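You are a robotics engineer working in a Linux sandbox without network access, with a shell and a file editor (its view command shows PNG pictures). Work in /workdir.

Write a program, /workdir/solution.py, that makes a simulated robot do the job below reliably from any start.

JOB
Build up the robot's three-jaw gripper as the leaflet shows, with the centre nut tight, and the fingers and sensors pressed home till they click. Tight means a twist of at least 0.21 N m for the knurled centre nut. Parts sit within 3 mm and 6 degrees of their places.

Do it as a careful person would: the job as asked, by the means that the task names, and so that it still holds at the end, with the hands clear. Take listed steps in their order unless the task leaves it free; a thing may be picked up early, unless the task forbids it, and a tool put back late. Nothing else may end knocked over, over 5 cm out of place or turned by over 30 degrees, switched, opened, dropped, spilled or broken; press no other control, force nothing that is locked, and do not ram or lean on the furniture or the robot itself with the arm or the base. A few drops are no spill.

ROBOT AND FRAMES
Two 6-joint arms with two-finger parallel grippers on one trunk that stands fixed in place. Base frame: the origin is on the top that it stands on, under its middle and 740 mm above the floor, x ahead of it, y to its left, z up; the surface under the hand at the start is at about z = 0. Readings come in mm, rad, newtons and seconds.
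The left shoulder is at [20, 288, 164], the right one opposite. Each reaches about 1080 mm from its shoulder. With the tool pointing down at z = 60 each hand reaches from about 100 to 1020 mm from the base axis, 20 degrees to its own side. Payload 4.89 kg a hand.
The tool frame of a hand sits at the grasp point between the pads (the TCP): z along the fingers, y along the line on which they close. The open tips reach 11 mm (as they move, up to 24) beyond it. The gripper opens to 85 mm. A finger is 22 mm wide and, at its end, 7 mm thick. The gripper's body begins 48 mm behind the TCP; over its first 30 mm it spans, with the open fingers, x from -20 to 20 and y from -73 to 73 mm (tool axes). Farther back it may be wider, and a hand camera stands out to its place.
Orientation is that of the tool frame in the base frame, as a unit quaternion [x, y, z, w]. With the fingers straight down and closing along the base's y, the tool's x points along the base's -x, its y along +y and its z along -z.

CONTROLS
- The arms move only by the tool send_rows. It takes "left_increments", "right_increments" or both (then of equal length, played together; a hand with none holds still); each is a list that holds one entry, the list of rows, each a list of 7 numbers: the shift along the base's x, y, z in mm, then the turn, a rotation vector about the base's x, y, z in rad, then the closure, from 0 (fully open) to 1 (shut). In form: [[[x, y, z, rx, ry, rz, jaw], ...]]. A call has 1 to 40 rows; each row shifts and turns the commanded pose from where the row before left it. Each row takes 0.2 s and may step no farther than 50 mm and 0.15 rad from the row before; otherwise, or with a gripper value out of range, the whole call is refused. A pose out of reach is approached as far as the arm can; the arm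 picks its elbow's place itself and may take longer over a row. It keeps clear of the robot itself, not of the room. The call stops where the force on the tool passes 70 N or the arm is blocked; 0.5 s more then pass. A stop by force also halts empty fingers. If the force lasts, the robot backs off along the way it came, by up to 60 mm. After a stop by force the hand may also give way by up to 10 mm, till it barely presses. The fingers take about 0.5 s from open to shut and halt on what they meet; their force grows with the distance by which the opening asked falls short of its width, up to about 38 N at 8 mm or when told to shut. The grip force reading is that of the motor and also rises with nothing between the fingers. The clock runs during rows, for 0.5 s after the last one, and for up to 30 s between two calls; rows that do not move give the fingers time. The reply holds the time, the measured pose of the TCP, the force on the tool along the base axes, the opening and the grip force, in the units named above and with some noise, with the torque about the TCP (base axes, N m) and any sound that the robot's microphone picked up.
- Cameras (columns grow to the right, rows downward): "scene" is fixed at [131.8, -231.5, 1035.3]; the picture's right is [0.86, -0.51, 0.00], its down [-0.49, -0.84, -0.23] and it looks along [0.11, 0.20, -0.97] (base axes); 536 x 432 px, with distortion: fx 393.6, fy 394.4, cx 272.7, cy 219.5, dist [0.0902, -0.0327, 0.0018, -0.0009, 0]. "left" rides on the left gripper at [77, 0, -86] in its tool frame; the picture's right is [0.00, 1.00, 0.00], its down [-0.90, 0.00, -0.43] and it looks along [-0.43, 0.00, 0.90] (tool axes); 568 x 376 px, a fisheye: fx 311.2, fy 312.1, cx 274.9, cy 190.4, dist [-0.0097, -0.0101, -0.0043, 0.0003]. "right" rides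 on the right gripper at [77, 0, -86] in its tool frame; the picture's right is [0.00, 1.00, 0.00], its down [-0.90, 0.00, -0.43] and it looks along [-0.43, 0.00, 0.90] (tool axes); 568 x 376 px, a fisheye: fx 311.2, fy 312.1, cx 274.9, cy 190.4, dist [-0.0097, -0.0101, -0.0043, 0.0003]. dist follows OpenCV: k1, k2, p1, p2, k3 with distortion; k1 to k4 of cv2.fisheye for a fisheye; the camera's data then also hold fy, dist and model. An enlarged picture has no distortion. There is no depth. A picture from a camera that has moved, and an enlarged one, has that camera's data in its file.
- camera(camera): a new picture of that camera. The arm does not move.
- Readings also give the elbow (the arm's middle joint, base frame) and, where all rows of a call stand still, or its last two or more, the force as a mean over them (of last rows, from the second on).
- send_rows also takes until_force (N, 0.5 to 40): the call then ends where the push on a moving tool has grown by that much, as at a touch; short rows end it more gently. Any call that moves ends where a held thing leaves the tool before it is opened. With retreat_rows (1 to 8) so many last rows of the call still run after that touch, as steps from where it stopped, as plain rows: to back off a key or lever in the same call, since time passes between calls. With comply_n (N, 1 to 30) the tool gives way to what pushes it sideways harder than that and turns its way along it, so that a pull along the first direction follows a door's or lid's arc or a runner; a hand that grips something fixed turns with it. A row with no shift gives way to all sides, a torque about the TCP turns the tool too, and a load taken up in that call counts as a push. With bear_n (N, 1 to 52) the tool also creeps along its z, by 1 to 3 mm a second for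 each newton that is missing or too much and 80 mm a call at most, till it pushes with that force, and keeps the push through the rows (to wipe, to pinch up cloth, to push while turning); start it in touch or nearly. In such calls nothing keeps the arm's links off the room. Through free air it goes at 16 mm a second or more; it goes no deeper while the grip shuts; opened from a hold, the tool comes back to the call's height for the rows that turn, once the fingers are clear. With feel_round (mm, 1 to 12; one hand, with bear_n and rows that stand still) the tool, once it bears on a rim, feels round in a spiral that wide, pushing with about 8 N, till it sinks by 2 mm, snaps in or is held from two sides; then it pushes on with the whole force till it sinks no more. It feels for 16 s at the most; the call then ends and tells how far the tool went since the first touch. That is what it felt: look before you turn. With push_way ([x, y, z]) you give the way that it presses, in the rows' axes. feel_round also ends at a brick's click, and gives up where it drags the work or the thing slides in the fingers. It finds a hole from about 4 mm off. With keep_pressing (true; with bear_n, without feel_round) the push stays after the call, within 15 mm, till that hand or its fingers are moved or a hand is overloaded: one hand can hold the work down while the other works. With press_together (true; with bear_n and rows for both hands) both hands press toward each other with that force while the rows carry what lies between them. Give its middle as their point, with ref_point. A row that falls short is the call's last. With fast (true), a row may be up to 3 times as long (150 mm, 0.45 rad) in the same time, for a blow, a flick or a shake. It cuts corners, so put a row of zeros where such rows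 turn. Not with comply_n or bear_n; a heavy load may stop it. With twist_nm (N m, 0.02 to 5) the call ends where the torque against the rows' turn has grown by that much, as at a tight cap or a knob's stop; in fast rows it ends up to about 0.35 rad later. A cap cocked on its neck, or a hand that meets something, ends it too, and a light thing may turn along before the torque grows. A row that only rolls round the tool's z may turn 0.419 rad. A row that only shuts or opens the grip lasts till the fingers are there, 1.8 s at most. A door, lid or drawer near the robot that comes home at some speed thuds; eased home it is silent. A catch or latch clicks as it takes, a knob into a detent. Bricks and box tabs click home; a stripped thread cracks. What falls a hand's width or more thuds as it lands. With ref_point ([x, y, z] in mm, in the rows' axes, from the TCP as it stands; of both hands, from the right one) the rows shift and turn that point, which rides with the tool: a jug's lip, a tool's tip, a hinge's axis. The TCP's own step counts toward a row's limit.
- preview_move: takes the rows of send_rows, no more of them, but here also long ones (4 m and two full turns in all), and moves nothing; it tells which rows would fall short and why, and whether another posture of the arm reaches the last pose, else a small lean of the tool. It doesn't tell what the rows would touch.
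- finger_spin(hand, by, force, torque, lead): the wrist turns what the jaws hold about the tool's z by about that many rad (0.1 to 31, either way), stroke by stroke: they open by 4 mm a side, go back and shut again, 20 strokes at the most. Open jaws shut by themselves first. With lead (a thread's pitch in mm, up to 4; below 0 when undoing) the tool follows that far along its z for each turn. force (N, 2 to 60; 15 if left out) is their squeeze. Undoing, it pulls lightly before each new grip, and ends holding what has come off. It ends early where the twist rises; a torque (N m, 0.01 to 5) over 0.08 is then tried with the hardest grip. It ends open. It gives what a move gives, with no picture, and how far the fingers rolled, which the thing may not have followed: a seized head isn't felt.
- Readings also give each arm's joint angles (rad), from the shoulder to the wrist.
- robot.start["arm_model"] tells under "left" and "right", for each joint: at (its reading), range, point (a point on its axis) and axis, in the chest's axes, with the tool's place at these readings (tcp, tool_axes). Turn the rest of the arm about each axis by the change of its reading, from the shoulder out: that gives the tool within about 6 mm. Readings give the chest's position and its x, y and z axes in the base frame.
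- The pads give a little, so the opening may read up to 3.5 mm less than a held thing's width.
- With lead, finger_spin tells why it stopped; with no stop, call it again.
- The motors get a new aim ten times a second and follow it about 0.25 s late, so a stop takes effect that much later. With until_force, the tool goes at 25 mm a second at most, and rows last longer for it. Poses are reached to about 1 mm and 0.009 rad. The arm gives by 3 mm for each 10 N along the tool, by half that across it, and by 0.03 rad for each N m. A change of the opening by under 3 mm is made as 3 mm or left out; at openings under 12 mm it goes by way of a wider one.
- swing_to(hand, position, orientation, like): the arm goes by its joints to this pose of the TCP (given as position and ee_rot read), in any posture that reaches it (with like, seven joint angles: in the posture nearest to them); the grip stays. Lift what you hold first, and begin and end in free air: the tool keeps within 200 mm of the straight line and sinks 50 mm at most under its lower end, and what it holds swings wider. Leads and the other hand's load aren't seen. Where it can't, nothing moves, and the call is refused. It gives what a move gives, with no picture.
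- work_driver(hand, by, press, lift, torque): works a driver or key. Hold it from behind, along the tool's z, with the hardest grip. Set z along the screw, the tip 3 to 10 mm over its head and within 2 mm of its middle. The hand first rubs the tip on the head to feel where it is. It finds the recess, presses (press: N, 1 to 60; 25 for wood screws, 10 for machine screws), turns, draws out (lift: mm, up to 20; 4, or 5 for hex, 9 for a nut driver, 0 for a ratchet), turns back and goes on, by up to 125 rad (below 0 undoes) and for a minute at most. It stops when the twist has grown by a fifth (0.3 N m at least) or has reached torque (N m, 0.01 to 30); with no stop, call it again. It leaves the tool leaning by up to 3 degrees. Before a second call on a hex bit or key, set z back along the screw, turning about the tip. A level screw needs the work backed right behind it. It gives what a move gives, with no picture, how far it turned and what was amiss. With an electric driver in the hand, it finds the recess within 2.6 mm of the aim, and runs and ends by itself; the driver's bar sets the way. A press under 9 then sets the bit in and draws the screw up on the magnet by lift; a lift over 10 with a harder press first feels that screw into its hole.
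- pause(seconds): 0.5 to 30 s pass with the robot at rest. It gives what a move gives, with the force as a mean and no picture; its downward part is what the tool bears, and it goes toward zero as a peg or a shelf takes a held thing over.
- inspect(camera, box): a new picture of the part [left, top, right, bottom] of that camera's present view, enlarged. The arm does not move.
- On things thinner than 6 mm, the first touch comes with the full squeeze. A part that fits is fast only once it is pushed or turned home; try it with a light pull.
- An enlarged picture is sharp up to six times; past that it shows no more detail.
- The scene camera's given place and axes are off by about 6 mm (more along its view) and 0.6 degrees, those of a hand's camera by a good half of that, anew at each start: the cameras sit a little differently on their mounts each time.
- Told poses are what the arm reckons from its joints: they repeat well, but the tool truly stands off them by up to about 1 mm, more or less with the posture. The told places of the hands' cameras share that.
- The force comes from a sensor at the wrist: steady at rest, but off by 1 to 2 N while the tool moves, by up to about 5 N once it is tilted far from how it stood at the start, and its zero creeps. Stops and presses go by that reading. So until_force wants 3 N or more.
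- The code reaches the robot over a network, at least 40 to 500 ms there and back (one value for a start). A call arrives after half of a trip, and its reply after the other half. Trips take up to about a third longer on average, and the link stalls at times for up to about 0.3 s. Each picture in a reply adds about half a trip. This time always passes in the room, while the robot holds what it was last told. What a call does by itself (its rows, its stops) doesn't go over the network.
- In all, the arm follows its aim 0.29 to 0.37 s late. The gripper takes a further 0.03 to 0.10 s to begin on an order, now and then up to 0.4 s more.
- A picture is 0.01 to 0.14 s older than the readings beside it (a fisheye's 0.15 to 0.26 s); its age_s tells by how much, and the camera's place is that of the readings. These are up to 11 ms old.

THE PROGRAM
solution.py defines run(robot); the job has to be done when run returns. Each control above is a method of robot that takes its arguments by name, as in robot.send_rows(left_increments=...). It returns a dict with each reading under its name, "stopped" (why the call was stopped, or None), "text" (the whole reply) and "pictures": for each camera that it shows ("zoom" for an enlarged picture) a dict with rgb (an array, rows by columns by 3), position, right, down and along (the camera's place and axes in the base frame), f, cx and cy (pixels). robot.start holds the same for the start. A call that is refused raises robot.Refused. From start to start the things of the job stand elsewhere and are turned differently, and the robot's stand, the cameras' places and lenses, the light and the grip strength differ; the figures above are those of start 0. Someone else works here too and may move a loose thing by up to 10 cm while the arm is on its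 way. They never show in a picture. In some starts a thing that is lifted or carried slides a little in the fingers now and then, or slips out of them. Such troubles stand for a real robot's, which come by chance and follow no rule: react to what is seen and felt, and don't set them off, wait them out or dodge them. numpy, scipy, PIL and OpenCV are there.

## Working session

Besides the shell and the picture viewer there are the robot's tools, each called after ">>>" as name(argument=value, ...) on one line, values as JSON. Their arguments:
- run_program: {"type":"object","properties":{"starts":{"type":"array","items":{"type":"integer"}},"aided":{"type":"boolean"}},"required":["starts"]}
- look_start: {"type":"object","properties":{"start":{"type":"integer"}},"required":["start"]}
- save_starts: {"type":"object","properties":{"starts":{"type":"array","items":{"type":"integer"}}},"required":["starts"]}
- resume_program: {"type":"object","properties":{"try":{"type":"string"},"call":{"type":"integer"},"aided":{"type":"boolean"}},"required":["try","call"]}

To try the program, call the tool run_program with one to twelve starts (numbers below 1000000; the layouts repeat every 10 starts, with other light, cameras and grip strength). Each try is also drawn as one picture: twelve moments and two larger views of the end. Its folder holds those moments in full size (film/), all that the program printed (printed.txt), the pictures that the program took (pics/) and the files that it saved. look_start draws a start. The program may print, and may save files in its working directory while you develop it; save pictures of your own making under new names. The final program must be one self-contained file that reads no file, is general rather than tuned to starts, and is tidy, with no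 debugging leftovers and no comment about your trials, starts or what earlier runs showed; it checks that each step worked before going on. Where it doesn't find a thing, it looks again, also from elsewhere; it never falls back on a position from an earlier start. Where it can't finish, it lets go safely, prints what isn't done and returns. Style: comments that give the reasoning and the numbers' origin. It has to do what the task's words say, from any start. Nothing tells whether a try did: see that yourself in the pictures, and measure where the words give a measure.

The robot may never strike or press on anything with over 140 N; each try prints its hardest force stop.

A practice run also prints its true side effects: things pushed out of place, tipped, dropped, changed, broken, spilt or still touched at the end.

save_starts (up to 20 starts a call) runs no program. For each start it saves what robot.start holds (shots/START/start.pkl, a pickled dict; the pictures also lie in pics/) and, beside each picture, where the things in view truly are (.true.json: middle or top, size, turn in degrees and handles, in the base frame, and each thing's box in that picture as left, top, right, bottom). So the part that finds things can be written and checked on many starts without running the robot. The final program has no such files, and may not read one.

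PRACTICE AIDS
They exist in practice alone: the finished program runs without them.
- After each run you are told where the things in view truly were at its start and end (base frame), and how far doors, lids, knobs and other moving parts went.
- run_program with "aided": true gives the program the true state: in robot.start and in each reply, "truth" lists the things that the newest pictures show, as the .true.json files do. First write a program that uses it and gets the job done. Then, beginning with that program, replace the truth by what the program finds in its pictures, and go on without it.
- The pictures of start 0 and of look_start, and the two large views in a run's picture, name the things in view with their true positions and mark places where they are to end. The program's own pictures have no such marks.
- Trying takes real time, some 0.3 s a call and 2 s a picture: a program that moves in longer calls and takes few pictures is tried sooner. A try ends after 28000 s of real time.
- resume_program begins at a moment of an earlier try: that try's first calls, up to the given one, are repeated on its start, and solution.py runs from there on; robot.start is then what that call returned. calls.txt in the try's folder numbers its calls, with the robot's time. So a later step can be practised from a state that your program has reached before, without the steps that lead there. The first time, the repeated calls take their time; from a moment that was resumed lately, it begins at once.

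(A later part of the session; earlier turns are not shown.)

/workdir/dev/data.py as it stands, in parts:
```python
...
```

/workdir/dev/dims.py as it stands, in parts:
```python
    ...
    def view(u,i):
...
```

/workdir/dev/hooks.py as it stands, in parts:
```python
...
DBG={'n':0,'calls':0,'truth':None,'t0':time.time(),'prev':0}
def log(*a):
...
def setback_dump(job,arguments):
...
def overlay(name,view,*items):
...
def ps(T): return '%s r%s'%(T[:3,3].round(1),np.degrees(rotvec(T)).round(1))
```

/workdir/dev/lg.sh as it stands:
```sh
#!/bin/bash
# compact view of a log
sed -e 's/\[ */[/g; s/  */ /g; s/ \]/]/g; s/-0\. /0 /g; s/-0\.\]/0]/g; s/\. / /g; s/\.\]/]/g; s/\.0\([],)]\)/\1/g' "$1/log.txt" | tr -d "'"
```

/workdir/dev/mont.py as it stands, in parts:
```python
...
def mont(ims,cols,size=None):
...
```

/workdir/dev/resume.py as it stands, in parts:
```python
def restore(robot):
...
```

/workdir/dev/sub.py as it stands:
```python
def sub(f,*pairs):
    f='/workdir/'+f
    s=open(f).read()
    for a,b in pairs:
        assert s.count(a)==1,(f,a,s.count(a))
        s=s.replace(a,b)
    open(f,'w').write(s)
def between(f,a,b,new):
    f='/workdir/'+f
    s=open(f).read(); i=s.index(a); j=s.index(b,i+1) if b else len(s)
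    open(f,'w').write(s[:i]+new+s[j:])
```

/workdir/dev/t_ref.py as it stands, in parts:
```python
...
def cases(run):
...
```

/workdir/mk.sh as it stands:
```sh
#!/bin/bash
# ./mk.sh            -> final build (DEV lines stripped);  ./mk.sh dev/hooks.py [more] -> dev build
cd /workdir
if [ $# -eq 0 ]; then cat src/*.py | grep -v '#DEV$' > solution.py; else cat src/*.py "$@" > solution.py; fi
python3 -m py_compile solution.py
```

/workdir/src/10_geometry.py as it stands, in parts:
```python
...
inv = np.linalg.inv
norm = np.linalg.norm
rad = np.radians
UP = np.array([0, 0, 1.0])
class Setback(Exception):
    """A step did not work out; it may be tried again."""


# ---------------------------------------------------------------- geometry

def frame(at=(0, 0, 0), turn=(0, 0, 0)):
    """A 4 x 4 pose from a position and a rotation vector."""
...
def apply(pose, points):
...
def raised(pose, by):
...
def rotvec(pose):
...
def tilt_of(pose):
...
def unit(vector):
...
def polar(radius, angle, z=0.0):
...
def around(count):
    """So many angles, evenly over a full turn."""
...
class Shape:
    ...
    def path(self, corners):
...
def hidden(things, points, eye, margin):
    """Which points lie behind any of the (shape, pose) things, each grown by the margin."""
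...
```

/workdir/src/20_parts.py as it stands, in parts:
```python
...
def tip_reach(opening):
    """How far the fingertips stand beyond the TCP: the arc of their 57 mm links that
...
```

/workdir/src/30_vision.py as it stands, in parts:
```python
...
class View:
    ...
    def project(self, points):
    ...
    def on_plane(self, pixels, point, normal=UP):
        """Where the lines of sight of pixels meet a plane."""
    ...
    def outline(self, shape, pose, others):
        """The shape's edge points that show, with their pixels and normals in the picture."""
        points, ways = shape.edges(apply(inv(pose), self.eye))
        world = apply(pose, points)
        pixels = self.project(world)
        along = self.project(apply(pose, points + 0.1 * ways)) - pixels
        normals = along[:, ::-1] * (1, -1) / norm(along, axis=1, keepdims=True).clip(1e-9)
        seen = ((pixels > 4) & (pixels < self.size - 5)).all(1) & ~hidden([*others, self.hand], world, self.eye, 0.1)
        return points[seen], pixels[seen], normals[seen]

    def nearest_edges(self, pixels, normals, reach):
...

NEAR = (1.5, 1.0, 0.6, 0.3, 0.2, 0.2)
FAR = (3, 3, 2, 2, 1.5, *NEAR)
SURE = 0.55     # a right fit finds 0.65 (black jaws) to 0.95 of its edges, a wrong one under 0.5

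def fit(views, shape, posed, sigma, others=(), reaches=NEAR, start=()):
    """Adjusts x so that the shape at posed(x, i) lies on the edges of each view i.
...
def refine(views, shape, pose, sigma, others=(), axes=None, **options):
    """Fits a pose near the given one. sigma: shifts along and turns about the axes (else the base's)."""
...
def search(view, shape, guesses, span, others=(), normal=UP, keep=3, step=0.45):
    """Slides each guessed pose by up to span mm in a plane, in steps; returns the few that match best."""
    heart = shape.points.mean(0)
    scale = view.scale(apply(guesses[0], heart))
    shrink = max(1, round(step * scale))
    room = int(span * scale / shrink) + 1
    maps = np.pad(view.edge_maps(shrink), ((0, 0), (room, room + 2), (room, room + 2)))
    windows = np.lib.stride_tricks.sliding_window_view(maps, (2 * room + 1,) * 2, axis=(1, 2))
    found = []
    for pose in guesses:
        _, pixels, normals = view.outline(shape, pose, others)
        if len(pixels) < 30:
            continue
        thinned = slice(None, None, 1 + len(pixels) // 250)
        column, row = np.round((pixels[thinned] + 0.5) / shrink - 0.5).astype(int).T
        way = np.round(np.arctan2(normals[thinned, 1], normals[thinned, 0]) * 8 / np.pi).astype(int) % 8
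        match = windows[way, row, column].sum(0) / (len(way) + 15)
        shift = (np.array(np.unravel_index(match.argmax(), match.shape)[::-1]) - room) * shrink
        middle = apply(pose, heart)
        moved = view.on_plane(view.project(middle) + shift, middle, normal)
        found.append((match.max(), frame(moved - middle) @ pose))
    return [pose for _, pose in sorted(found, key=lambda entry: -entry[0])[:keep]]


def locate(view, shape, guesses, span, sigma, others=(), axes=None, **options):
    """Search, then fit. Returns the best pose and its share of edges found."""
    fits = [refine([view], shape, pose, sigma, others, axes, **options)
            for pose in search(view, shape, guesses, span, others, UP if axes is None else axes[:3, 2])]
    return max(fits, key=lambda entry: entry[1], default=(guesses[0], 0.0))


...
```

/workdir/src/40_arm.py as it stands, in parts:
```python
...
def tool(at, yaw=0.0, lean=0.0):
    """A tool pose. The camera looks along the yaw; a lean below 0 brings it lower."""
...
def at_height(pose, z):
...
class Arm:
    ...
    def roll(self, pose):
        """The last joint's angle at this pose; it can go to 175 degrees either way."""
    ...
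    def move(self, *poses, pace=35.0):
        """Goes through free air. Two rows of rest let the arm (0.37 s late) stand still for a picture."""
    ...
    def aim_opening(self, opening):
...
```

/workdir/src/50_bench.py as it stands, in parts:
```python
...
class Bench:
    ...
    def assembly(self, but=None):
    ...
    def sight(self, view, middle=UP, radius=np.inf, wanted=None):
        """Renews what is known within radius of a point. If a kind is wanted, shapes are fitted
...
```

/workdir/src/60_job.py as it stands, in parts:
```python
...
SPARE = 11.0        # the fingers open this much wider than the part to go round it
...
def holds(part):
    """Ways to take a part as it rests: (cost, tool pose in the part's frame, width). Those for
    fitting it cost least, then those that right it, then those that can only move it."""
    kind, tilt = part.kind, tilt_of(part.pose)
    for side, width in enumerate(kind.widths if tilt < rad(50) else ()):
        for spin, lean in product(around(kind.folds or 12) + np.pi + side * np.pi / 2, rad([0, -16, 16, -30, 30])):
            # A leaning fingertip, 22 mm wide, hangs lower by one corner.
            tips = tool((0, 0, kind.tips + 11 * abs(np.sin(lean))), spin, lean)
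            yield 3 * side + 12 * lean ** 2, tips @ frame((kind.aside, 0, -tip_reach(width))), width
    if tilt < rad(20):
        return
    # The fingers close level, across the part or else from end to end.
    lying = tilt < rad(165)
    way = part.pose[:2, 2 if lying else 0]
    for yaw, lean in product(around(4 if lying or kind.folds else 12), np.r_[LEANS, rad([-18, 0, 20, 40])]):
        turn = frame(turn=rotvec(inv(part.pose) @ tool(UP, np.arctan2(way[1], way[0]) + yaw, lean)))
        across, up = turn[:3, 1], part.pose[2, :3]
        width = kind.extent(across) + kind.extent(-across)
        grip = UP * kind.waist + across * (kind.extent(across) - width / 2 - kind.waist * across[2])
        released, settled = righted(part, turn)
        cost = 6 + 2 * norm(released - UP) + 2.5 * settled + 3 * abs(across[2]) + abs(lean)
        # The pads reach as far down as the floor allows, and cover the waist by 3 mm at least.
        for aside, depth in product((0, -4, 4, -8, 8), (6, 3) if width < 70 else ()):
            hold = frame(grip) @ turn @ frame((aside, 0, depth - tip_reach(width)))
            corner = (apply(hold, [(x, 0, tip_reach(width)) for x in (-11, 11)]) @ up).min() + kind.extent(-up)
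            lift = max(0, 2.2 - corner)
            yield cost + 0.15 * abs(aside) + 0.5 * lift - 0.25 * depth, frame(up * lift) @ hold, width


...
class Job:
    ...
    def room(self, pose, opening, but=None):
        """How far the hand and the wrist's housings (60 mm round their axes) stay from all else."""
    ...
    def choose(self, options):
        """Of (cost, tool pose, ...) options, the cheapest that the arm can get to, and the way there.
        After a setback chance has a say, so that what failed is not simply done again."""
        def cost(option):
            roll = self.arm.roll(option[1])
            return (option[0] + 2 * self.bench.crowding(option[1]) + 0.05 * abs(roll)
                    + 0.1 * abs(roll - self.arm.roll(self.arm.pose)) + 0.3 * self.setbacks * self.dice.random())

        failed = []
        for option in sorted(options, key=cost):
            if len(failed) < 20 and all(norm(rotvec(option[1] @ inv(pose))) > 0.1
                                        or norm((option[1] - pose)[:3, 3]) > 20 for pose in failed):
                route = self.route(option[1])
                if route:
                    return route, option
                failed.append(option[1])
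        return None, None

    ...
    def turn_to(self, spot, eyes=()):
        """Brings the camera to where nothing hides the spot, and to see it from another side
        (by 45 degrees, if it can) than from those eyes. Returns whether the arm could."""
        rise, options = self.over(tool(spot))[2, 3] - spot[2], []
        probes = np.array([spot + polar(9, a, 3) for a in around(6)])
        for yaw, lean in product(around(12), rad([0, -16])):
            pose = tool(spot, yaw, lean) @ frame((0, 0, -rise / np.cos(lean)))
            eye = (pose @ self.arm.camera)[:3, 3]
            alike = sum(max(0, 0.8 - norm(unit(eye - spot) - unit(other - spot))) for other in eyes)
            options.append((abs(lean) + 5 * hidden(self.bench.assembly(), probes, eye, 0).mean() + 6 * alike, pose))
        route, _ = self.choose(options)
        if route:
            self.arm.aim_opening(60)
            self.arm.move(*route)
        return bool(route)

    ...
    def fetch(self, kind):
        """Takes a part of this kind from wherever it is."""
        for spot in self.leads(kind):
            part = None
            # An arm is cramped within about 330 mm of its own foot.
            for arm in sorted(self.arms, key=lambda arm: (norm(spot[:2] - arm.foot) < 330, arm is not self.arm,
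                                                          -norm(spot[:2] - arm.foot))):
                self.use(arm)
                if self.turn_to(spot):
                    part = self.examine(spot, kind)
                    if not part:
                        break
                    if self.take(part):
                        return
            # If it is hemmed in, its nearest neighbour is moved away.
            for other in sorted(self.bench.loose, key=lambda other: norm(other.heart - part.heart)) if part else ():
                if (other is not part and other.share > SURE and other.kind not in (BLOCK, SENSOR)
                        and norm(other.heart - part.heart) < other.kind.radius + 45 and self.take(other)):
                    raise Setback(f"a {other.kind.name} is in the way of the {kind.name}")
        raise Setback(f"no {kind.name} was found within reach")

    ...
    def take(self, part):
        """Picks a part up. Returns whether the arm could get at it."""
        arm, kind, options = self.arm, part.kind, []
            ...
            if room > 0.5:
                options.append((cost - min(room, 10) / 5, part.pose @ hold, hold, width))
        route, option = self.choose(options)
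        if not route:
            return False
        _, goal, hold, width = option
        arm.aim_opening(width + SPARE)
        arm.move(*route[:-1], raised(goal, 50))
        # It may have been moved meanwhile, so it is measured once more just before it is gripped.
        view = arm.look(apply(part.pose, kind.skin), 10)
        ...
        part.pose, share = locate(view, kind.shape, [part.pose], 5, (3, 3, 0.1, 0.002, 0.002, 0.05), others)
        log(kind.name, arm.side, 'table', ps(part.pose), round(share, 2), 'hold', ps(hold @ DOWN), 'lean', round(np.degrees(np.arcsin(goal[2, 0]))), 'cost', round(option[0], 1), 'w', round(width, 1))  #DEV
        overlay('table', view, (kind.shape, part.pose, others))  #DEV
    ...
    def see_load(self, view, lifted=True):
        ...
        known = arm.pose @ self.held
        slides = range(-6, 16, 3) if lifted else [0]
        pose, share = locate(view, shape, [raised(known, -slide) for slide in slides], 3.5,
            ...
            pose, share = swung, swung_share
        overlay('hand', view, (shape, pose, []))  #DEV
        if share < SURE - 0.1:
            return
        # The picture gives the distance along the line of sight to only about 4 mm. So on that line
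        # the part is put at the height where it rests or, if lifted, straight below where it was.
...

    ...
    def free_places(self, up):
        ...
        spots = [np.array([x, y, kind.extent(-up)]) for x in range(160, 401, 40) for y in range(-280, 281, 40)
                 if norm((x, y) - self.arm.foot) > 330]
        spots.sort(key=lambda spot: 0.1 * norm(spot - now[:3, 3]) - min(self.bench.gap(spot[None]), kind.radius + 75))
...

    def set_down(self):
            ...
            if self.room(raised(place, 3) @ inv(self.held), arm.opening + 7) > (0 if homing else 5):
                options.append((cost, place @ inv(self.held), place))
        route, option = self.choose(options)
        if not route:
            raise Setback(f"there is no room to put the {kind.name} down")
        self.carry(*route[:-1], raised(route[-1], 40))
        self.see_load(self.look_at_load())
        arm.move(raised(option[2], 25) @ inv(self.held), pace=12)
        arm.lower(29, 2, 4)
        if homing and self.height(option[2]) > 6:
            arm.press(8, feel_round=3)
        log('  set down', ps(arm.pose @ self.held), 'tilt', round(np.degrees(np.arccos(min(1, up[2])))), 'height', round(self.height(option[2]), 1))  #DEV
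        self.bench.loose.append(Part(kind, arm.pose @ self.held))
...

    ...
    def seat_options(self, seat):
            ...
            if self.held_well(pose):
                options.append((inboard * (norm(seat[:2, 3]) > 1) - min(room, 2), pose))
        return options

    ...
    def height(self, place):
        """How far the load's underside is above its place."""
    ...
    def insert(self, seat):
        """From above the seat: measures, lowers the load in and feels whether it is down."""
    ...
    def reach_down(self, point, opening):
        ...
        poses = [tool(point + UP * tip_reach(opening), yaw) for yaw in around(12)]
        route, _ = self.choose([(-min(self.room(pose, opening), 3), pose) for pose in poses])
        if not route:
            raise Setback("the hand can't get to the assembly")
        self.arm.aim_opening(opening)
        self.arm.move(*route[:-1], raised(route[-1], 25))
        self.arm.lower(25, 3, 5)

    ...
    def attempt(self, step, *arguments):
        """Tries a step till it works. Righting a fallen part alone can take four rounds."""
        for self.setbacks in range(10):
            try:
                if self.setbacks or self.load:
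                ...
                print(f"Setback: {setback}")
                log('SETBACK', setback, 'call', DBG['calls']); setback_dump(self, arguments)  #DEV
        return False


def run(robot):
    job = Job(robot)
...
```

```bash
cd /workdir && cat > dev/exp5.py <<'E'

def run(robot):
    job=restore(robot); arm=job.arm
    foot=np.array([60,-420,0.])
    for deg in (66,20):
      u=polar(1,rad(deg))
      print('direction',deg)
      for tilt in (0,10,20,30,40):
        out=[]
        for rel in (0,-45,45,-90,90,180):
            yaw=rad(deg+180+rel)
            def G(d): return frame(foot+u*d+UP*8,np.cross(UP,u)*rad(tilt))@tool((0,0,0),yaw)@frame((0,0,-24))
            if abs(arm.roll(G(200)))>rad(168): out.append('%d:roll'%rel); continue
            rows=arm.rows([at_height(G(215),200),G(215)],300,.7); n=len(rows)
            rows+=[[*(-5*u).tolist(),0,0,0,0.7]]*30
            for r in rows: r[6]=.7
            r=robot.preview_move(left_increments=[rows]); m=re.search(r'\(row (\d+): ([^;]*);([^)]*)',r['text'])
            if not m: out.append('%d:ok'%rel); continue
            d=215-5*(int(m[1])-n)
            out.append('%d:%d %s(%d)'%(rel,d,m[2][-8:],job.room(G(d),26,job.bench.loose and min(job.bench.loose,key=lambda p:norm(p.heart-foot))))) 
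        print(tilt,' | '.join(out))
E
./mk.sh dev/hooks.py dev/resume.py dev/exp5.py
```

```text
(no output)
```

>>> resume_program(try="015_start33", call=368, aided=true)

```text
start 33: the program ran to its end; ended at 812 s after 57 calls; force stops 0; side effects: none; picture: runs/017_start33/film.png
truly, at the start (base frame, mm): bronze wedge ring middle [150.0, 32.0, 11.0], turned -120.0 degrees; base jaw middle [296.0, 88.0, 16.0], turned -117.0 degrees; base jaw middle [353.0, 143.0, 16.0], turned -68.0 degrees; base jaw middle [390.0, 260.0, 16.0], turned -93.0 degrees; slotted cover middle [372.0, -152.0, 9.0], turned -93.0 degrees; knurled centre nut middle [101.0, 114.0, 9.0], turned -93.0 degrees; gripper finger middle [233.0, -215.0, 22.0], turned -69.0 degrees; gripper finger middle [105.0, -319.0, 22.0], turned -61.0 degrees; gripper finger middle [287.0, -400.0, 22.0], turned -106.0 degrees; jaw sensor middle [111.0, 265.0, 33.0], turned -81.0 degrees; jaw sensor middle [118.0, 222.0, 33.0], turned -81.0 degrees; lid middle [615.0, -550.0, 160.0], turned -90.0 degrees; leaflet middle [629.0, -158.0, 133.0], turned -86.0 degrees; travel mug middle [615.0, -550.0, 77.0], turned -90.0 degrees
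truly, at the end (base frame, mm): base jaw middle [291.0, -50.0, 72.0], turned -1.0 degrees; base jaw middle [244.0, -23.0, 72.0], turned 119.0 degrees; base jaw middle [244.0, -77.0, 72.0], turned -121.0 degrees; slotted cover middle [260.0, -50.0, 77.0], turned -91.0 degrees; knurled centre nut middle [260.0, -50.0, 95.0], turned -164.0 degrees; gripper finger middle [291.0, -50.0, 99.0], turned 172.0 degrees; gripper finger middle [105.0, -319.0, 22.0], turned -61.0 degrees; gripper finger middle [244.0, -23.0, 99.0], turned -90.0 degrees; jaw sensor middle [111.0, 265.0, 33.0], turned -81.0 degrees; jaw sensor middle [118.0, 222.0, 33.0], turned -81.0 degrees; sensor block middle [115.0, 244.0, 12.0], turned -81.0 degrees; leaflet middle [629.0, -158.0, 133.0], turned -86.0 degrees
direction 66
0 0:130 ther arm(-7) | -45:140 t's body(3) | 45:130 t's body(-7) | -90:150 t's body(12) | 90:150 t's body(12) | 180:175 ther arm(-1)
10 0:110 ther arm(8) | -45:130 t's body(13) | 45:115 t's body(0) | -90:135 t's body(11) | 90:135 t's body(11) | 180:150 ther arm(-9)
20 0:100 t's body(13) | -45:115 t's body(7) | 45:105 t's body(-1) | -90:125 t's body(13) | 90:120 t's body(8) | 180:125 ther arm(-13)
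30 0:95 t's body(9) | -45:110 t's body(6) | 45:105 t's body(7) | -90:110 t's body(6) | 90:110 t's body(6) | 180:100 ther arm(-16)
40 0:90 t's body(-11) | -45:105 t's body(-16) | 45:100 t's body(-15) | -90:110 t's body(-16) | 90:110 t's body(-16) | 180:90 t's body(-11)
direction 20
0 0:130 ther arm(-6) | -45:135 t's body(-1) | 45:135 t's body(-1) | -90:roll | 90:140 t's body(2) | 180:170 ther arm(-7)
10 0:105 ther arm(3) | -45:125 t's body(8) | 45:120 t's body(4) | -90:roll | 90:125 t's body(1) | 180:150 ther arm(-9)
20 0:95 t's body(8) | -45:110 t's body(2) | 45:110 t's body(2) | -90:roll | 90:115 t's body(3) | 180:120 ther arm(-18)
30 0:90 t's body(4) | -45:100 t's body(2) | 45:100 t's body(2) | -90:105 t's body(2) | 90:105 t's body(2) | 180:95 ther arm(-21)
40 0:85 t's body(0) | -45:100 t's body(6) | 45:95 t's body(1) | -90:100 t's body(5) | 90:100 t's body(5) | 180:85 t's body(-8)
```

```bash
cd /workdir && python3 - <<'E'
import sys; sys.path.insert(0,'dev')
from sub import *
sub('src/10_geometry.py',('''    """A step did not work out; it may be tried again."""
''','''    """A step did not work out; it may be tried again."""


class NotFound(Setback):
    """The whole bench has been searched in vain."""
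'''))
sub('src/30_vision.py',('''        shift = (np.array(np.unravel_index(match.argmax(), match.shape)[::-1]) - room) * shrink
        middle = apply(pose, heart)
        moved = view.on_plane(view.project(middle) + shift, middle, normal)
        found.append((match.max(), frame(moved - middle) @ pose))
''','''        peaks = np.argwhere(match == cv2.dilate(match, None))
        middle = apply(pose, heart)
        for peak in peaks[np.argsort(match[tuple(peaks.T)])[-3:]]:
            moved = view.on_plane(view.project(middle) + (peak[::-1] - room) * shrink, middle, normal)
            found.append((match[tuple(peak)], frame(moved - middle) @ pose))
'''),('''    """Search, then fit. Returns the best pose and its share of edges found."""
    fits = [refine([view], shape, pose, sigma, others, axes, **options)
            for pose in search(view, shape, guesses, span, others, UP if axes is None else axes[:3, 2])]
    return max(fits, key=lambda entry: entry[1], default=(guesses[0], 0.0))
''','''    """Fits the first guess and the best of a search. Returns the best pose and its share of edges found."""
    starts = [guesses[0]] + search(view, shape, guesses, span, others, UP if axes is None else axes[:3, 2])
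    return max((refine([view], shape, pose, sigma, others, axes, **options) for pose in starts),
               key=lambda entry: entry[1])
'''))
f='src/60_job.py'
sub(f,('''        for spin, lean in product(around(kind.folds or 12) + np.pi + side * np.pi / 2, rad([0, -16, 16, -30, 30])):
            # A leaning fingertip, 22 mm wide, hangs lower by one corner.
            tips = tool((0, 0, kind.tips + 11 * abs(np.sin(lean))), spin, lean)
            yield 3 * side + 12 * lean ** 2, tips @ frame((kind.aside, 0, -tip_reach(width))), width
''','''        spins = around(kind.folds or 12) + np.pi + side * np.pi / 2
        for spin, lean, aside in product(spins, rad([0, -16, 16, -30, 30]), (kind.aside, 7)):
            # A leaning fingertip, 22 mm wide, hangs lower by one corner.
            tips = tool(polar(-aside, spin, kind.tips + 11 * abs(np.sin(lean))), spin, lean)
            yield 3 * side + 12 * lean ** 2 + 4 * (aside > kind.aside), tips @ frame(-UP * tip_reach(width)), width
'''),
('''        """Of (cost, tool pose, ...) options, the cheapest that the arm can get to, and the way there.
        After a setback chance has a say, so that what failed is not simply done again."""''',
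'''        """The way to the cheapest of these (cost, tool pose, opening) that the arm can get to, and its
        opening. After a setback chance has a say, so that what failed is not simply done again."""'''),
('''        for option in sorted(options, key=cost):
            if len(failed) < 20 and all(norm(rotvec(option[1] @ inv(pose))) > 0.1
                                        or norm((option[1] - pose)[:3, 3]) > 20 for pose in failed):
                route = self.route(option[1])
                if route:
                    return route, option
                failed.append(option[1])
''','''        for _, goal, opening in sorted(options, key=cost):
            if len(failed) < 30 and all(norm(rotvec(goal @ inv(pose))) > 0.1 or norm((goal - pose)[:3, 3]) > 6
                                        for pose in failed):
                self.arm.aim_opening(opening)
                route = self.route(goal)
                if route:
                    return route, opening
                failed.append(goal)
'''),
('''            options.append((abs(lean) + 5 * hidden(self.bench.assembly(), probes, eye, 0).mean() + 6 * alike, pose))
        route, _ = self.choose(options)
        if route:
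            self.arm.aim_opening(60)
''','''            unseen = hidden(self.bench.assembly(), probes, eye, 0).mean()
            options.append((abs(lean) + 5 * unseen + 6 * alike, pose, 60))
        route, _ = self.choose(options)
        if route:
'''),
('''part.pose @ hold, hold, width))
        route, option = self.choose(options)
        if not route:
            return False
        _, goal, hold, width = option
        arm.aim_opening(width + SPARE)
        arm.move(*route[:-1], raised(goal, 50))
''','''part.pose @ hold, width + SPARE))
        route, opening = self.choose(options)
        if not route:
            return False
        hold, width = inv(part.pose) @ route[-1], opening - SPARE
        arm.move(*route[:-1], raised(route[-1], 50))
'''),
("np.arcsin(goal[2, 0]))), 'cost', round(option[0], 1), 'w'","np.arcsin(route[-1][2, 0]))), 'w'"),
('''                 if norm((x, y) - self.arm.foot) > 330]''','''                 if 350 < norm((x, y) - self.arm.foot) < 680]'''),
('''                options.append((cost, place @ inv(self.held), place))
        route, option = self.choose(options)
        if not route:
            raise Setback(f"there is no room to put the {kind.name} down")
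''','''                options.append((cost, place @ inv(self.held), 0))
        route, _ = self.choose(options)
        if not route:
            raise Setback(f"there is no room to put the {kind.name} down")
        place = route[-1] @ self.held
'''),
('arm.move(raised(option[2], 25)','arm.move(raised(place, 25)'),('if homing and self.height(option[2])','if homing and self.height(place)'),
('round(self.height(option[2]), 1)','round(self.height(place), 1)'),
('- min(room, 2), pose))','- min(room, 2), pose, 0))'),
('''3), pose) for pose in poses])
        if not route:
            raise Setback("the hand can't get to the assembly")
        self.arm.aim_opening(opening)
''','''3), pose, opening) for pose in poses])
        if not route:
            raise Setback("the hand can't get to the assembly")
'''),
('raise Setback(f"no {kind.name} was found within reach")','raise NotFound(f"no {kind.name} was found within reach")'),
('''        """Tries a step till it works. Righting a fallen part alone can take four rounds."""
        for self.setbacks in range(10):
''','''        """Tries a step till it works, or three searches have failed. Righting a fallen part
        alone can take four rounds."""
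        searches = 0
        for self.setbacks in range(12):
'''),
('''setback_dump(self, arguments)  #DEV
''','''setback_dump(self, arguments)  #DEV
                searches += isinstance(setback, NotFound)
                if searches == 3:
                    break
'''))
between(f,"        slides = range(-6, 16, 3) if lifted else [0]","        overlay('hand'",'''        slides = (0, -6, -3, 3, 6, 9, 12, 15) if lifted else (0,)
        pose, share = locate(view, shape, [raised(known, -slide) for slide in slides], 3.5,
                             (2, 1.5, 2, 0.01, 0.006, 0.01), axes=pads)
        log('  in hand', ps(inv(known) @ pose), round(share, 2), arm.opening)  #DEV
        if lifted and share < SURE:
            guesses = [raised(pads @ frame(turn=(0, swing, 0)) @ inv(pads) @ known, -slide)
                       for swing in rad(np.arange(-18, 19, 6)) for slide in slides]
            swung, swung_share = locate(view, shape, guesses, 7, (2, 1.5, 2, 0.02, 0.1, 0.02), axes=pads)
            log('  swung', ps(inv(known) @ swung), round(swung_share, 2))  #DEV
            # Gleams on a part's edges can look like a swing of up to 4 degrees.
            if swung_share > max(SURE, share + 0.15) and norm(rotvec(inv(known) @ swung)) > rad(5):
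                pose, share = swung, swung_share
''')
E
./mk.sh dev/hooks.py; cd dev; cat > t_ref2.py <<'E'
from t_ref import *
for run in sys.argv[1:]:
    o=[]
    for c,kind,v,T,known,op,lifted in cases(run):
        pads=T@frame((0,0,tip_reach(op)-5))
        slides = (0, -6, -3, 3, 6, 9, 12, 15) if lifted else (0,)
        p,s=locate(v,kind.shape,[raised(known,-z) for z in slides],3.5,(2,1.5,2,.01,.006,.01),axes=pads)
        d=(pads[:3,:3].T@(p@inv(known)@pads-pads)[:3,3]); sight=pads[:3,:3].T@unit(pads[:3,3]-v.eye)
        o.append('%s%.2f(%.1f,%.1f)'%('' if lifted else kind.name.split()[-1][:1],s,d[1],d[2]-sight[2]*d[0]/sight[0]))
    print(run,' '.join(o))
E
python3 t_ref2.py 015_start31 015_start32 015_start33 015_start35
```

```text
015_start31 r0.79(1.3,0.2) 0.78(1.3,1.9) j0.59(0.1,0.4) 0.44(0.1,0.3) j0.58(0.5,0.4) 0.51(0.7,0.1) j0.54(-0.3,0.6) 0.54(-0.3,0.3) c0.84(-0.3,0.8) 0.86(-0.3,0.7) n0.87(0.5,0.6) 0.88(0.5,0.7) f0.82(-0.1,0.2) 0.81(-0.1,1.8) f0.61(1.3,0.0) 0.69(0.9,0.1) f0.77(0.5,0.1) 0.79(0.5,0.2) s0.69(1.3,0.5) 0.73(1.2,0.6) s0.76(0.7,0.2) 0.70(0.6,0.3)
015_start32 r0.64(-1.2,0.4) 0.79(-1.2,0.5) j0.67(-0.5,-0.1) 0.54(-1.3,11.5) j0.70(-0.3,0.3) 0.71(-0.2,0.4) j0.69(-0.5,0.3) 0.67(-0.5,0.4) c0.88(-0.3,0.7) 0.89(-0.3,0.8) n0.92(-0.2,0.0) 0.98(-0.3,0.0) f0.75(-0.2,-0.1) 0.72(-0.2,-0.1) f0.64(0.2,0.6) 0.64(-0.2,0.5) f0.64(-0.6,0.4) 0.70(-0.9,0.4) s0.67(-0.0,-0.0) 0.79(-0.0,0.0) s0.59(-0.5,-0.0) 0.76(-0.6,0.1)
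015_start33 r0.79(-0.6,-0.0) 0.84(-0.5,4.1) j0.64(1.0,0.2) 0.68(0.9,1.8) j0.65(0.5,0.4) 0.61(0.6,0.4) j0.54(-0.8,0.0) j0.66(0.7,0.7) 0.65(0.7,0.8) c0.84(0.6,1.0) 0.85(0.6,0.9) n0.95(-0.6,0.3) 0.97(-0.6,0.3) n0.98(0.8,0.1) n0.96(0.2,0.4) 0.98(0.2,0.3) f0.76(-0.8,0.3) 0.65(-0.8,0.4) f0.58(-0.8,0.3) 0.66(-1.4,0.3)
015_start35 r0.79(-1.2,0.5) 0.79(-1.2,0.5) j0.58(-1.1,-0.2) 0.63(-1.2,-0.1) j0.59(-0.7,0.1) 0.53(-0.8,0.2) j0.85(0.6,0.8) 0.78(0.6,0.8) j0.50(-0.8,0.4) 0.55(-0.8,0.2) c0.87(-0.5,0.8) 0.86(-0.5,0.8) n0.96(-0.3,0.0) 0.95(-0.4,-0.0) f0.77(-0.9,0.4) 0.38(-0.6,16.3) f0.77(-0.2,0.4) 0.77(-0.2,0.5) f0.90(0.2,0.6) 0.83(0.3,0.5) f0.79(-0.1,0.9) 0.76(-0.1,0.9) f0.82(0.4,0.4) 0.76(0.5,0.3) f0.79(1.0,-0.1) 0.72(1.0,-0.0) f0.82(-0.6,0.6) 0.69(-0.6,0.7) f0.85(1.0,0.4) 0.72(1.5,0.1) s0.58(-0.4,0.1) 0.65(-0.5,0.1) s0.66(-0.7,-0.2) 0.68(-1.1,-0.1)
```

```bash
cd /workdir/dev; cat > t_ref3.py <<'E'
from t_ref import *
fs=[]
for run,idx in (('015_start32',(2,3)),('015_start31',(2,3)),('015_start35',(8,9))):
    for i,(c,kind,v,T,known,op,lifted) in enumerate(cases(run)):
        if i not in idx: continue
        pads=T@frame((0,0,tip_reach(op)-5))
        p,s=locate(v,kind.shape,[known],3.5,(2,1.5,2,.01,.006,.01),axes=pads)
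        DBG['calls']=c; overlay('j%.2f'%s,v,(kind.shape,p,[])); fs.append('/tmp/o%04d_j%.2f.jpg'%(c,s)); print(v.grain)
        im=cv2.imread(fs[-1]); cv2.imwrite(fs[-1],(255*(im/255.)**.6).astype(np.uint8))
os.system('python3 /workdir/dev/mont.py /tmp/m.png 3 640 '+' '.join(fs))
E
python3 t_ref3.py
```

```text
0.9071205
0.9272404
0.8527912
0.9406476
0.5227237
0.5630486
```

View /tmp/m.png

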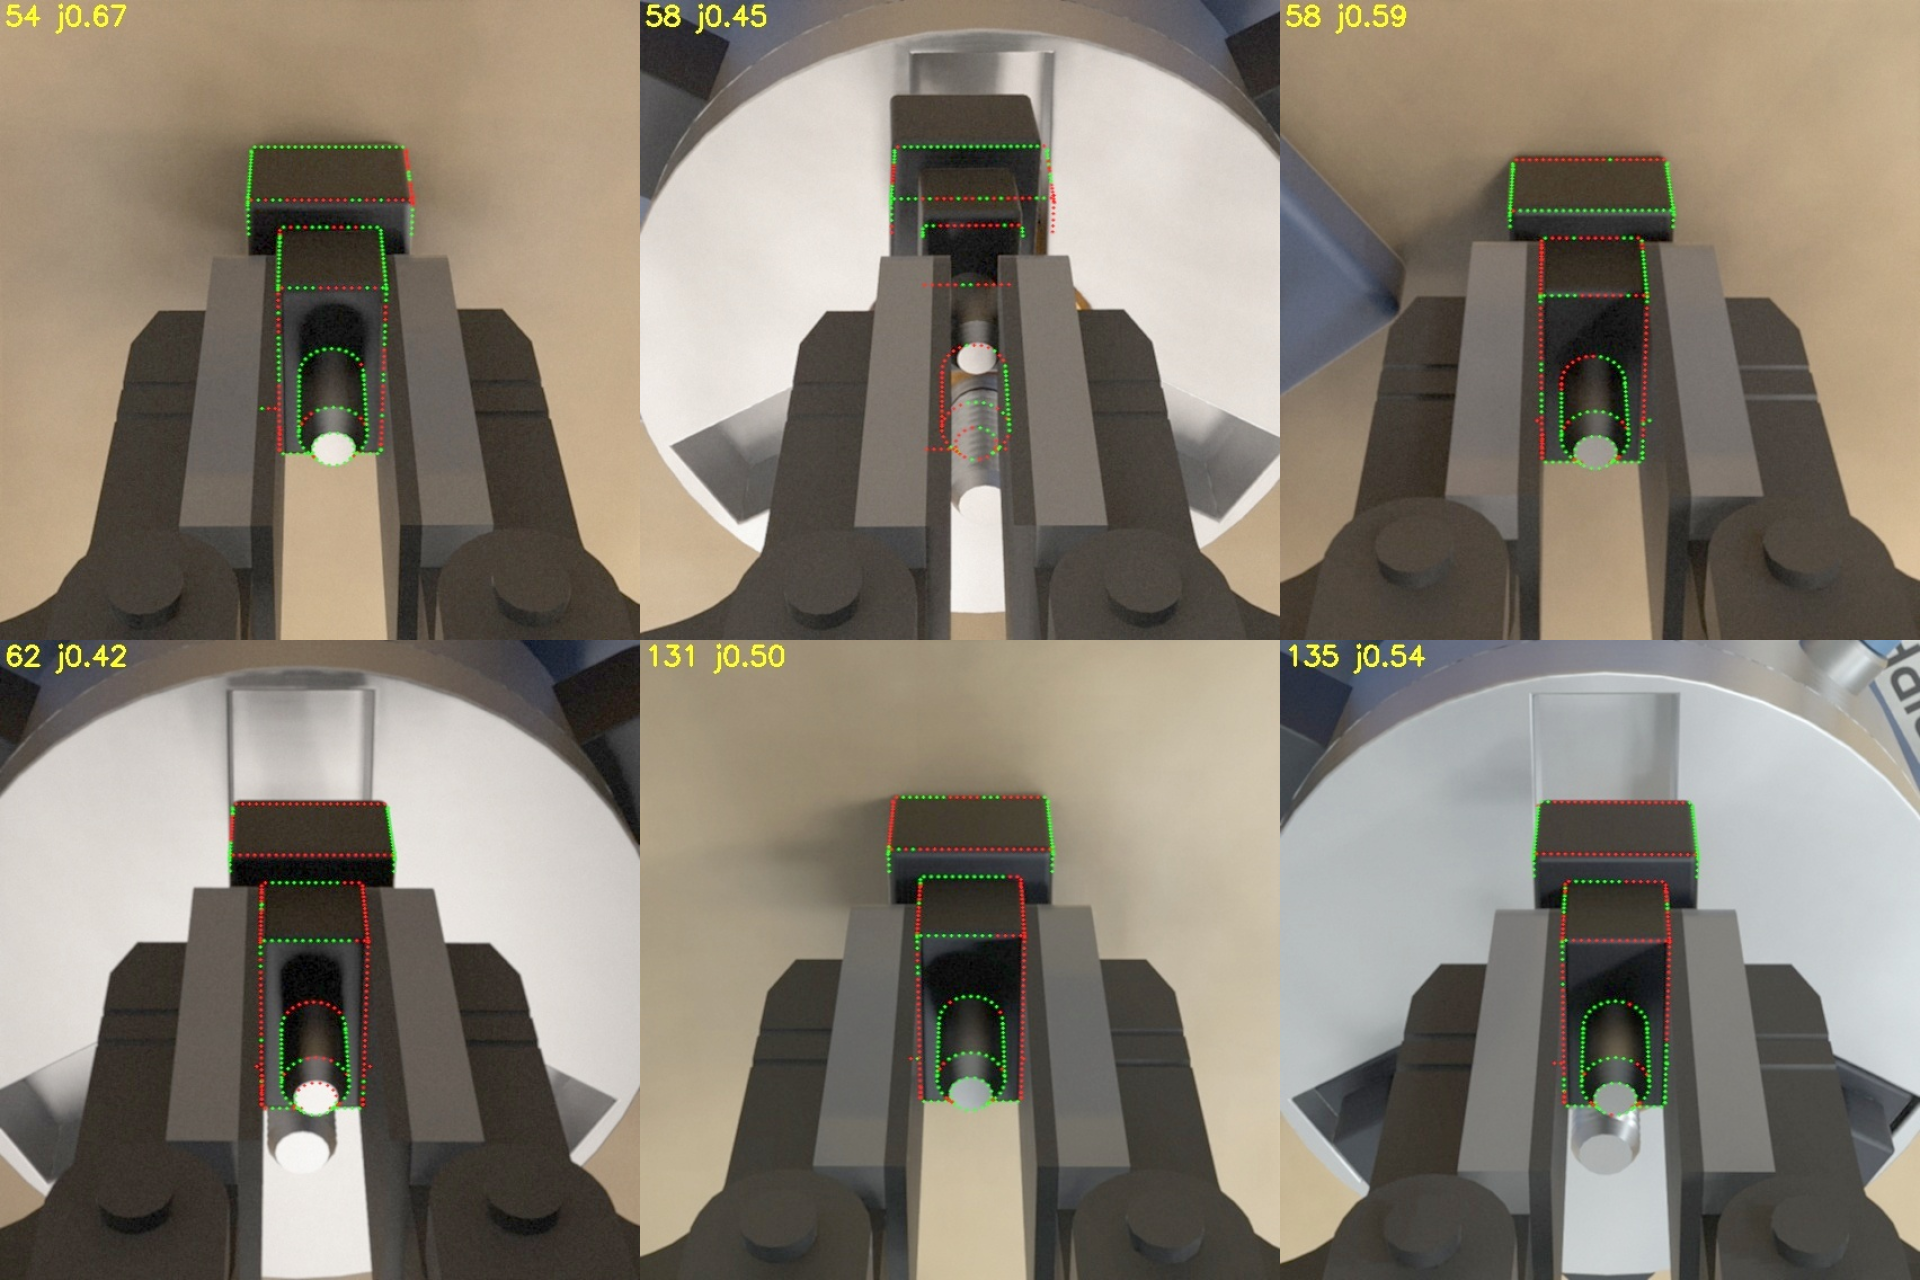

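```bash
cd /workdir; dev/lg.sh runs/015_start35 | awk '/=== step 6/,/=== step 7/' | cut -c1-250; dev/lg.sh runs/015_start32 | awk '/=== step 1 /,/=== step 2/' | cut -c1-250; cd dev; cat > t_ref4.py <<'E'
from t_ref import *
R={}
for run in sys.argv[1:]:
    for c,kind,v,T,known,op,lifted in cases(run):
        if not lifted or tilt_of(known)>.3: continue
        pads=T@frame((0,0,tip_reach(op)-5)); sight=pads[:3,:3].T@unit(pads[:3,3]-v.eye)
        starts=[search(v,kind.shape,[raised(known,-z)],2,(),pads[:3,2],keep=1)[0] for z in range(-9,22,3)]
        for name,re_ in (('.2',NEAR),('.35',(1.5,1,.6,.35,.35)),('.5',(1.5,1,.7,.5,.5))):
            F=[]
            for g in starts:
                p,s=refine([v],kind.shape,g,(2,1.5,2,.01,.006,.01),axes=pads,reaches=re_)
                d=(pads[:3,:3].T@(p@inv(known)@pads-pads)[:3,3]); F.append((s,d[2]-sight[2]*d[0]/sight[0]))
            b=max(F); w=max([f for f in F if abs(f[1]-b[1])>3])
            R.setdefault((kind.name,name),[]).append((b[0],w[0]))
for k in sorted(R):
    a=np.array(R[k]); print(k,'right %.2f..%.2f wrong %.2f..%.2f margin min %.2f mean %.2f'%(a[:,0].min(),a[:,0].max(),a[:,1].min(),a[:,1].max(),(a[:,0]-a[:,1]).min(),(a[:,0]-a[:,1]).mean()))
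E
python3 t_ref4.py 015_start31 015_start32 015_start33 015_start35
```

```text
=== step 6 call 193 t=489 real=878
 sight [(finger, [106, -195, 23], 0.8)]
gripper finger left table [106.1 -195.2 -0.1] r[0 0.1 0] 0.82 hold [0 0 30.2] r[0 0 -150] lean 0 cost -2.0 w 15
 gripped 14.8 22.6 [-0.3 0.1 0] [0.2 -0.2 -0.2] r[-0.2 0.3 0.5]
 in hand [-0.6 0.4 -0.9] r[0.1 0 0] 0.61 | swung [-0.8 0.7 -1.1] r[0.7 0.1 0] 0.78 14.8
 ref [0.3 0 0] swing [0.1 0 0] 0.61
 TRUE-known [-0.1 -0.3 -0.3] TRUE-est [-0.3 0.4 -0.3] tilt 0
 in hand [4.3 2.2 -2.5] r[-0.1 -0.1 0] 0.38 | swung [3.4 1.6 -12.3] r[14.2 -27.1 -0.1] 0.81 14.8
 slide [0.8 -0.2 9.9] swing [-1 30.6 0.3] 0.81
 TRUE-known [-7 0.9 14.8] TRUE-est [-2.5 1.1 3.4] tilt 30
 body [0.1 -0.1 0.1] r[0 0 0] 0.62
 jaw [0.7 -0.3 0] r[0 0 -0.1] 0.42
 touch [0 0.1 12.1] r[0.1 -0.2 0.1] call 212
 #213 t=536 send_rows: the left tool went since the first touch: [3.7, -1.2, -10.7] | heard: snap | stopped in row 2 (left hand): it sank and bears again, or is held from two sides; the commanded pose is now the measured one
 pressed 10 [308.4 -1.6 114.9] [0.5 0.4 1.5]
 felt [3.1 0.8 1.7] r[-0.3 1.1 -1]
 seated [-0.7 -0.4 0] r[0 0 0] 0.91
 truth [([291, 0, 99], [77, 121], -118, 0), ([210, -239, 22], [0, 44], -69, 0), ([344, -328, 22], [0, 44], -62, 0)]
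=== step 7 call 218 t=542 real=979
=== step 1 call 44 t=120 real=220
 sight [(jaw, [205, 195, 16], 0.82), (jaw, [159, 152, 16], 0.89), (nut, [103, 122, 10], 1)]
base jaw right table [159.5 152.2 0] r[0 0 105.7] 0.76 hold [0 0 37.2] r[0 0 0] lean 0 cost -2.0 w 10
 gripped 10.1 39.5 [-0.1 -0.3 0.2] [-0.7 0 -0.1] r[-0.2 -0.1 -0.3]
 in hand [0.4 -0.5 -0.3] r[0 0 0.1] 0.66 | swung [0.5 -0.5 -0.4] r[-0.1 0 0.1] 0.66 10.1
 ref [-0.1 0 0] swing [0 0 -0.1] 0.66
 TRUE-known [1.2 -0.1 -0.5] TRUE-est [1.4 0.4 -0.5] tilt 0
 in hand [-0.4 -0.9 -13.1] r[-0.1 0 0.2] 0.49 | swung [-0.5 -1.5 -13.1] r[-2.2 0.2 -1] 0.62 5.9
 slide [1 0 12.4] swing [0.1 0 -0.2] 0.49
 TRUE-known [0.2 0.1 13.2] TRUE-est [-0.8 1.1 0.8] tilt 3
 body [0.2 -0.4 -0.1] r[0 0 0] 0.53
 touch [-0.1 -0.2 11.8] r[0.1 -0.1 0.3] call 61
 #62 t=161 send_rows: the right tool went since the first touch: [-0.7, -0.3, -11.6] | stopped in row 2 (right hand): it sank and bears again, or is held from two sides; the commanded pose is now the measured one
 pressed 10 [289.4 0.5 106] [-0.1 -0.1 1.3]
 felt [0.4 -0.7 -0.1] r[-0.4 0.1 0.4]
 seated [-0.5 -0.3 0] r[0 0.2 -1.3] 0.79
 truth [([252, 176, 16], [0, 31], -113, 0), ([205, 193, 16], [0, 31], -62, 0), ([291, 0, 72], [56, 87], -1, 0)]
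=== step 2 call 65 t=165 real=295
('base jaw', '.2') right 0.51..0.78 wrong 0.40..0.52 margin min 0.03 mean 0.13
('base jaw', '.35') right 0.60..0.88 wrong 0.49..0.66 margin min 0.01 mean 0.15
('base jaw', '.5') right 0.72..0.93 wrong 0.57..0.71 margin min 0.08 mean 0.16
('centre nut', '.2') right 0.88..0.98 wrong 0.23..0.29 margin min 0.60 mean 0.69
('centre nut', '.35') right 0.97..0.99 wrong 0.32..0.46 margin min 0.52 mean 0.60
('centre nut', '.5') right 0.97..1.00 wrong 0.41..0.52 margin min 0.48 mean 0.53
('gripper finger', '.2') right 0.42..0.81 wrong 0.33..0.50 margin min 0.01 mean 0.29
('gripper finger', '.35') right 0.47..0.86 wrong 0.39..0.54 margin min 0.02 mean 0.30
('gripper finger', '.5') right 0.58..0.92 wrong 0.42..0.64 margin min 0.04 mean 0.31
('jaw sensor', '.2') right 0.65..0.79 wrong 0.40..0.47 margin min 0.22 mean 0.29
('jaw sensor', '.35') right 0.66..0.82 wrong 0.43..0.50 margin min 0.20 mean 0.29
('jaw sensor', '.5') right 0.70..0.88 wrong 0.53..0.58 margin min 0.17 mean 0.25
('slotted cover', '.2') right 0.85..0.89 wrong 0.33..0.39 margin min 0.47 mean 0.51
('slotted cover', '.35') right 0.88..0.92 wrong 0.36..0.43 margin min 0.46 mean 0.50
('slotted cover', '.5') right 0.90..0.93 wrong 0.38..0.46 margin min 0.45 mean 0.49
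('wedge ring', '.2') right 0.78..0.84 wrong 0.34..0.38 margin min 0.43 mean 0.44
('wedge ring', '.35') right 0.80..0.87 wrong 0.42..0.44 margin min 0.38 mean 0.41
('wedge ring', '.5') right 0.85..0.91 wrong 0.52..0.56 margin min 0.28 mean 0.35
```

```bash
cd /workdir; python3 - <<'E'
import sys; sys.path.insert(0,'dev')
from sub import *
sub('src/30_vision.py',('''        normals = along[:, ::-1] * (1, -1) / norm(along, axis=1, keepdims=True).clip(1e-9)
        seen = ((pixels > 4) & (pixels < self.size - 5)).all(1) & ~hidden([*others, self.hand], world, self.eye, 0.1)
        return points[seen], pixels[seen], normals[seen]
''','''        length = norm(along, axis=1)
        # An edge that is seen nearly end on is only a spot.
        seen = (((pixels > 4) & (pixels < self.size - 5)).all(1) & (length > 0.2 * length.max(initial=0))
                & ~hidden([*others, self.hand], world, self.eye, 0.1))
        return points[seen], pixels[seen], along[seen, ::-1] * (1, -1) / length[seen, None]
'''))
E
./mk.sh dev/hooks.py; cd dev; cat > t_ref5.py <<'E'
from t_ref import *
LOOSE=(2,1.5,1,.7,.5,.5)
for run in sys.argv[1:]:
    o=[]; t=time.time()
    for c,kind,v,T,known,op,lifted in cases(run):
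        if tilt_of(known)>.3 or not (lifted or c==258): continue
        pads=T@frame((0,0,tip_reach(op)-5)); sight=pads[:3,:3].T@unit(pads[:3,3]-v.eye)
        F=[]
        for swings,slides,sg in (([0],[0],.006),([0],[-6,-3,3,6,9,12,15,18],.006),([-48,-42,-36,-30,-24,-18,-12,-6,6,12,18,24,30,36,42,48],range(-6,19,4),.1)):
            G=[raised(pads@frame(turn=(0,rad(a),0))@inv(pads)@known,-z) for a in swings for z in slides]
            p,s=locate(v,kind.shape,G,2.5 if sg<.1 else 8,(2,1.5,2,.015,sg,.01),axes=pads,reaches=LOOSE)
            d=(pads[:3,:3].T@(p@inv(known)@pads-pads)[:3,3]); F.append('%.2f(%.0f,%.0f)'%(s,d[2]-sight[2]*d[0]/sight[0],np.degrees(pads[:3,1]@rotvec(p@inv(known)))))
        print(run[-2:],c,kind.name.split()[-1],*F)
    print(time.time()-t)
E
python3 t_ref5.py 015_start31 015_start32 015_start33 015_start35
```

```text
31 37 ring 0.85(2,-0) 0.84(2,-0) 0.84(2,-0)
31 62 jaw 0.64(0,0) 0.72(0,-0) 0.70(2,8)
31 109 jaw 0.80(1,0) 0.80(1,0) 0.88(1,4)
31 130 jaw 0.74(0,0) 0.74(0,0) 0.83(2,4)
31 152 cover 0.92(1,-0) 0.92(1,-0) 0.92(1,-0)
31 175 nut 0.97(1,0) 0.97(1,0) 0.97(1,-0)
31 208 finger 0.86(2,0) 0.85(2,0) 0.52(33,-5)
31 231 finger 0.79(0,0) 0.79(0,0) 0.60(7,-31)
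31 258 finger 0.90(0,0) 0.91(0,0) 0.60(8,-30)
31 285 sensor 0.83(1,0) 0.83(1,0) 0.84(1,1)
31 312 sensor 0.81(0,-0) 0.81(0,-0) 0.63(-0,9)
4.901325225830078
32 38 ring 0.91(0,-0) 0.91(0,-0) 0.91(0,-0)
32 58 jaw 0.71(-3,-0) 0.91(12,0) 0.88(12,-0)
32 80 jaw 0.81(0,0) 0.81(0,0) 0.81(0,1)
32 109 jaw 0.81(0,0) 0.83(0,0) 0.86(1,2)
32 131 cover 0.94(1,-0) 0.93(1,-0) 0.94(1,-0)
32 156 nut 1.00(0,0) 1.00(0,0) 1.00(-0,-0)
32 190 finger 0.84(-0,0) 0.85(-0,0) 0.88(-0,1)
32 218 finger 0.75(1,0) 0.82(1,-0) 0.74(1,0)
32 241 finger 0.68(0,-0) 0.69(0,0) 0.71(0,0)
32 266 sensor 0.84(-0,0) 0.83(-0,0) 0.83(-0,0)
32 302 sensor 0.86(0,0) 0.88(0,-0) 0.87(0,-0)
5.102615833282471
33 37 ring 0.89(4,1) 0.89(4,1) 0.89(4,1)
33 57 jaw 0.82(2,0) 0.83(2,0) 0.84(2,1)
33 78 jaw 0.81(0,0) 0.82(0,0) 0.77(1,4)
33 131 jaw 0.81(1,0) 0.80(1,-0) 0.83(1,2)
33 154 cover 0.89(1,0) 0.90(1,0) 0.90(1,0)
33 176 nut 1.00(0,-0) 1.00(0,-0) 1.00(0,-0)
33 239 nut 1.00(0,0) 1.00(0,0) 1.00(0,0)
33 280 finger 0.85(0,0) 0.54(-5,0) 0.61(7,-29)
33 359 finger 0.82(0,0) 0.82(0,0) 0.52(8,-30)
5.880656480789185
35 38 ring 0.91(0,-0) 0.91(0,-0) 0.91(0,-0)
35 58 jaw 0.81(-0,0) 0.82(-0,0) 0.82(0,1)
35 82 jaw 0.92(0,0) 0.93(0,0) 0.92(1,3)
35 104 jaw 0.91(1,0) 0.91(1,0) 0.93(1,1)
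35 135 jaw 0.87(0,0) 0.87(0,0) 0.87(1,3)
35 155 cover 0.91(1,-0) 0.91(1,-0) 0.91(1,-0)
35 176 nut 1.00(-0,-0) 1.00(-0,-0) 1.00(-0,-0)
35 209 finger 0.56(5,0) 0.51(17,0) 0.87(12,32)
35 232 finger 0.91(1,0) 0.90(1,0) 0.57(7,-30)
35 258 finger 0.96(1,0) 0.60(-5,0) 0.55(-6,-49)
35 431 finger 0.92(1,0) 0.92(1,0) 0.91(1,0)
35 466 finger 0.82(0,0) 0.83(0,0) 0.83(1,1)
35 496 sensor 0.69(0,0) 0.70(0,0) 0.70(0,0)
35 519 sensor 0.77(-0,0) 0.77(-0,0) 0.77(-0,0)
6.836139440536499
```

```bash
cd /workdir; python3 - <<'E'
import sys; sys.path.insert(0,'dev')
from sub import *
sub('src/30_vision.py',('def locate(view, shape, guesses, span, sigma, others=(), axes=None, **options):','def locate(view, shape, guesses, span, sigma, others=(), axes=None, keep=3, **options):'),
('UP if axes is None else axes[:3, 2])','UP if axes is None else axes[:3, 2], keep)'),
('''NEAR = (1.5, 1.0, 0.6, 0.3, 0.2, 0.2)
FAR = (3, 3, 2, 2, 1.5, *NEAR)
''','''# How far, in mm, the steps of a fit look for edges: from a close start, a rough one, and without the last 0.3 mm.
NEAR = (1.5, 1.0, 0.6, 0.3, 0.2, 0.2)
FAR = (3, 3, 2, 2, 1.5, *NEAR)
LOOSE = (2, 1.5, 1.0, 0.7, 0.5, 0.5)
'''))
f='src/60_job.py'
between(f,"        slides = (0, -6, -3","        # The picture gives the distance",'''        pose, share = known, 0.0
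        cases = [((0,), (0,), 2.5), (range(-6, 19, 3), (0,), 2.5), (range(-6, 19, 4), range(-48, 49, 6), 8)]
        for slides, swings, span in cases if lifted else cases[:1]:
            guesses = [raised(pads @ frame(turn=(0, rad(swing), 0)) @ inv(pads) @ known, -slide)
                       for slide, swing in product(slides, swings)]
            sigma = (2, 1.5, 2, 0.012, 0.1 if len(swings) > 1 else 0.006, 0.01)
            new, new_share = locate(view, shape, guesses, span, sigma, axes=pads, keep=8, reaches=LOOSE)
            log('  in hand', ps(inv(known) @ new), round(new_share, 2), arm.opening)  #DEV
            # More freedom alone finds up to 0.1 more of the edges, a real slide or swing 0.2 or more.
            if new_share > share + 0.13:
                pose, share = refine([view], shape, new, sigma, axes=pads, reaches=NEAR[2:])[0], new_share
        overlay('hand', view, (shape, pose, []))  #DEV
        if share < SURE:
            return
''')
E
./mk.sh dev/hooks.py
```

```text
(no output)
```

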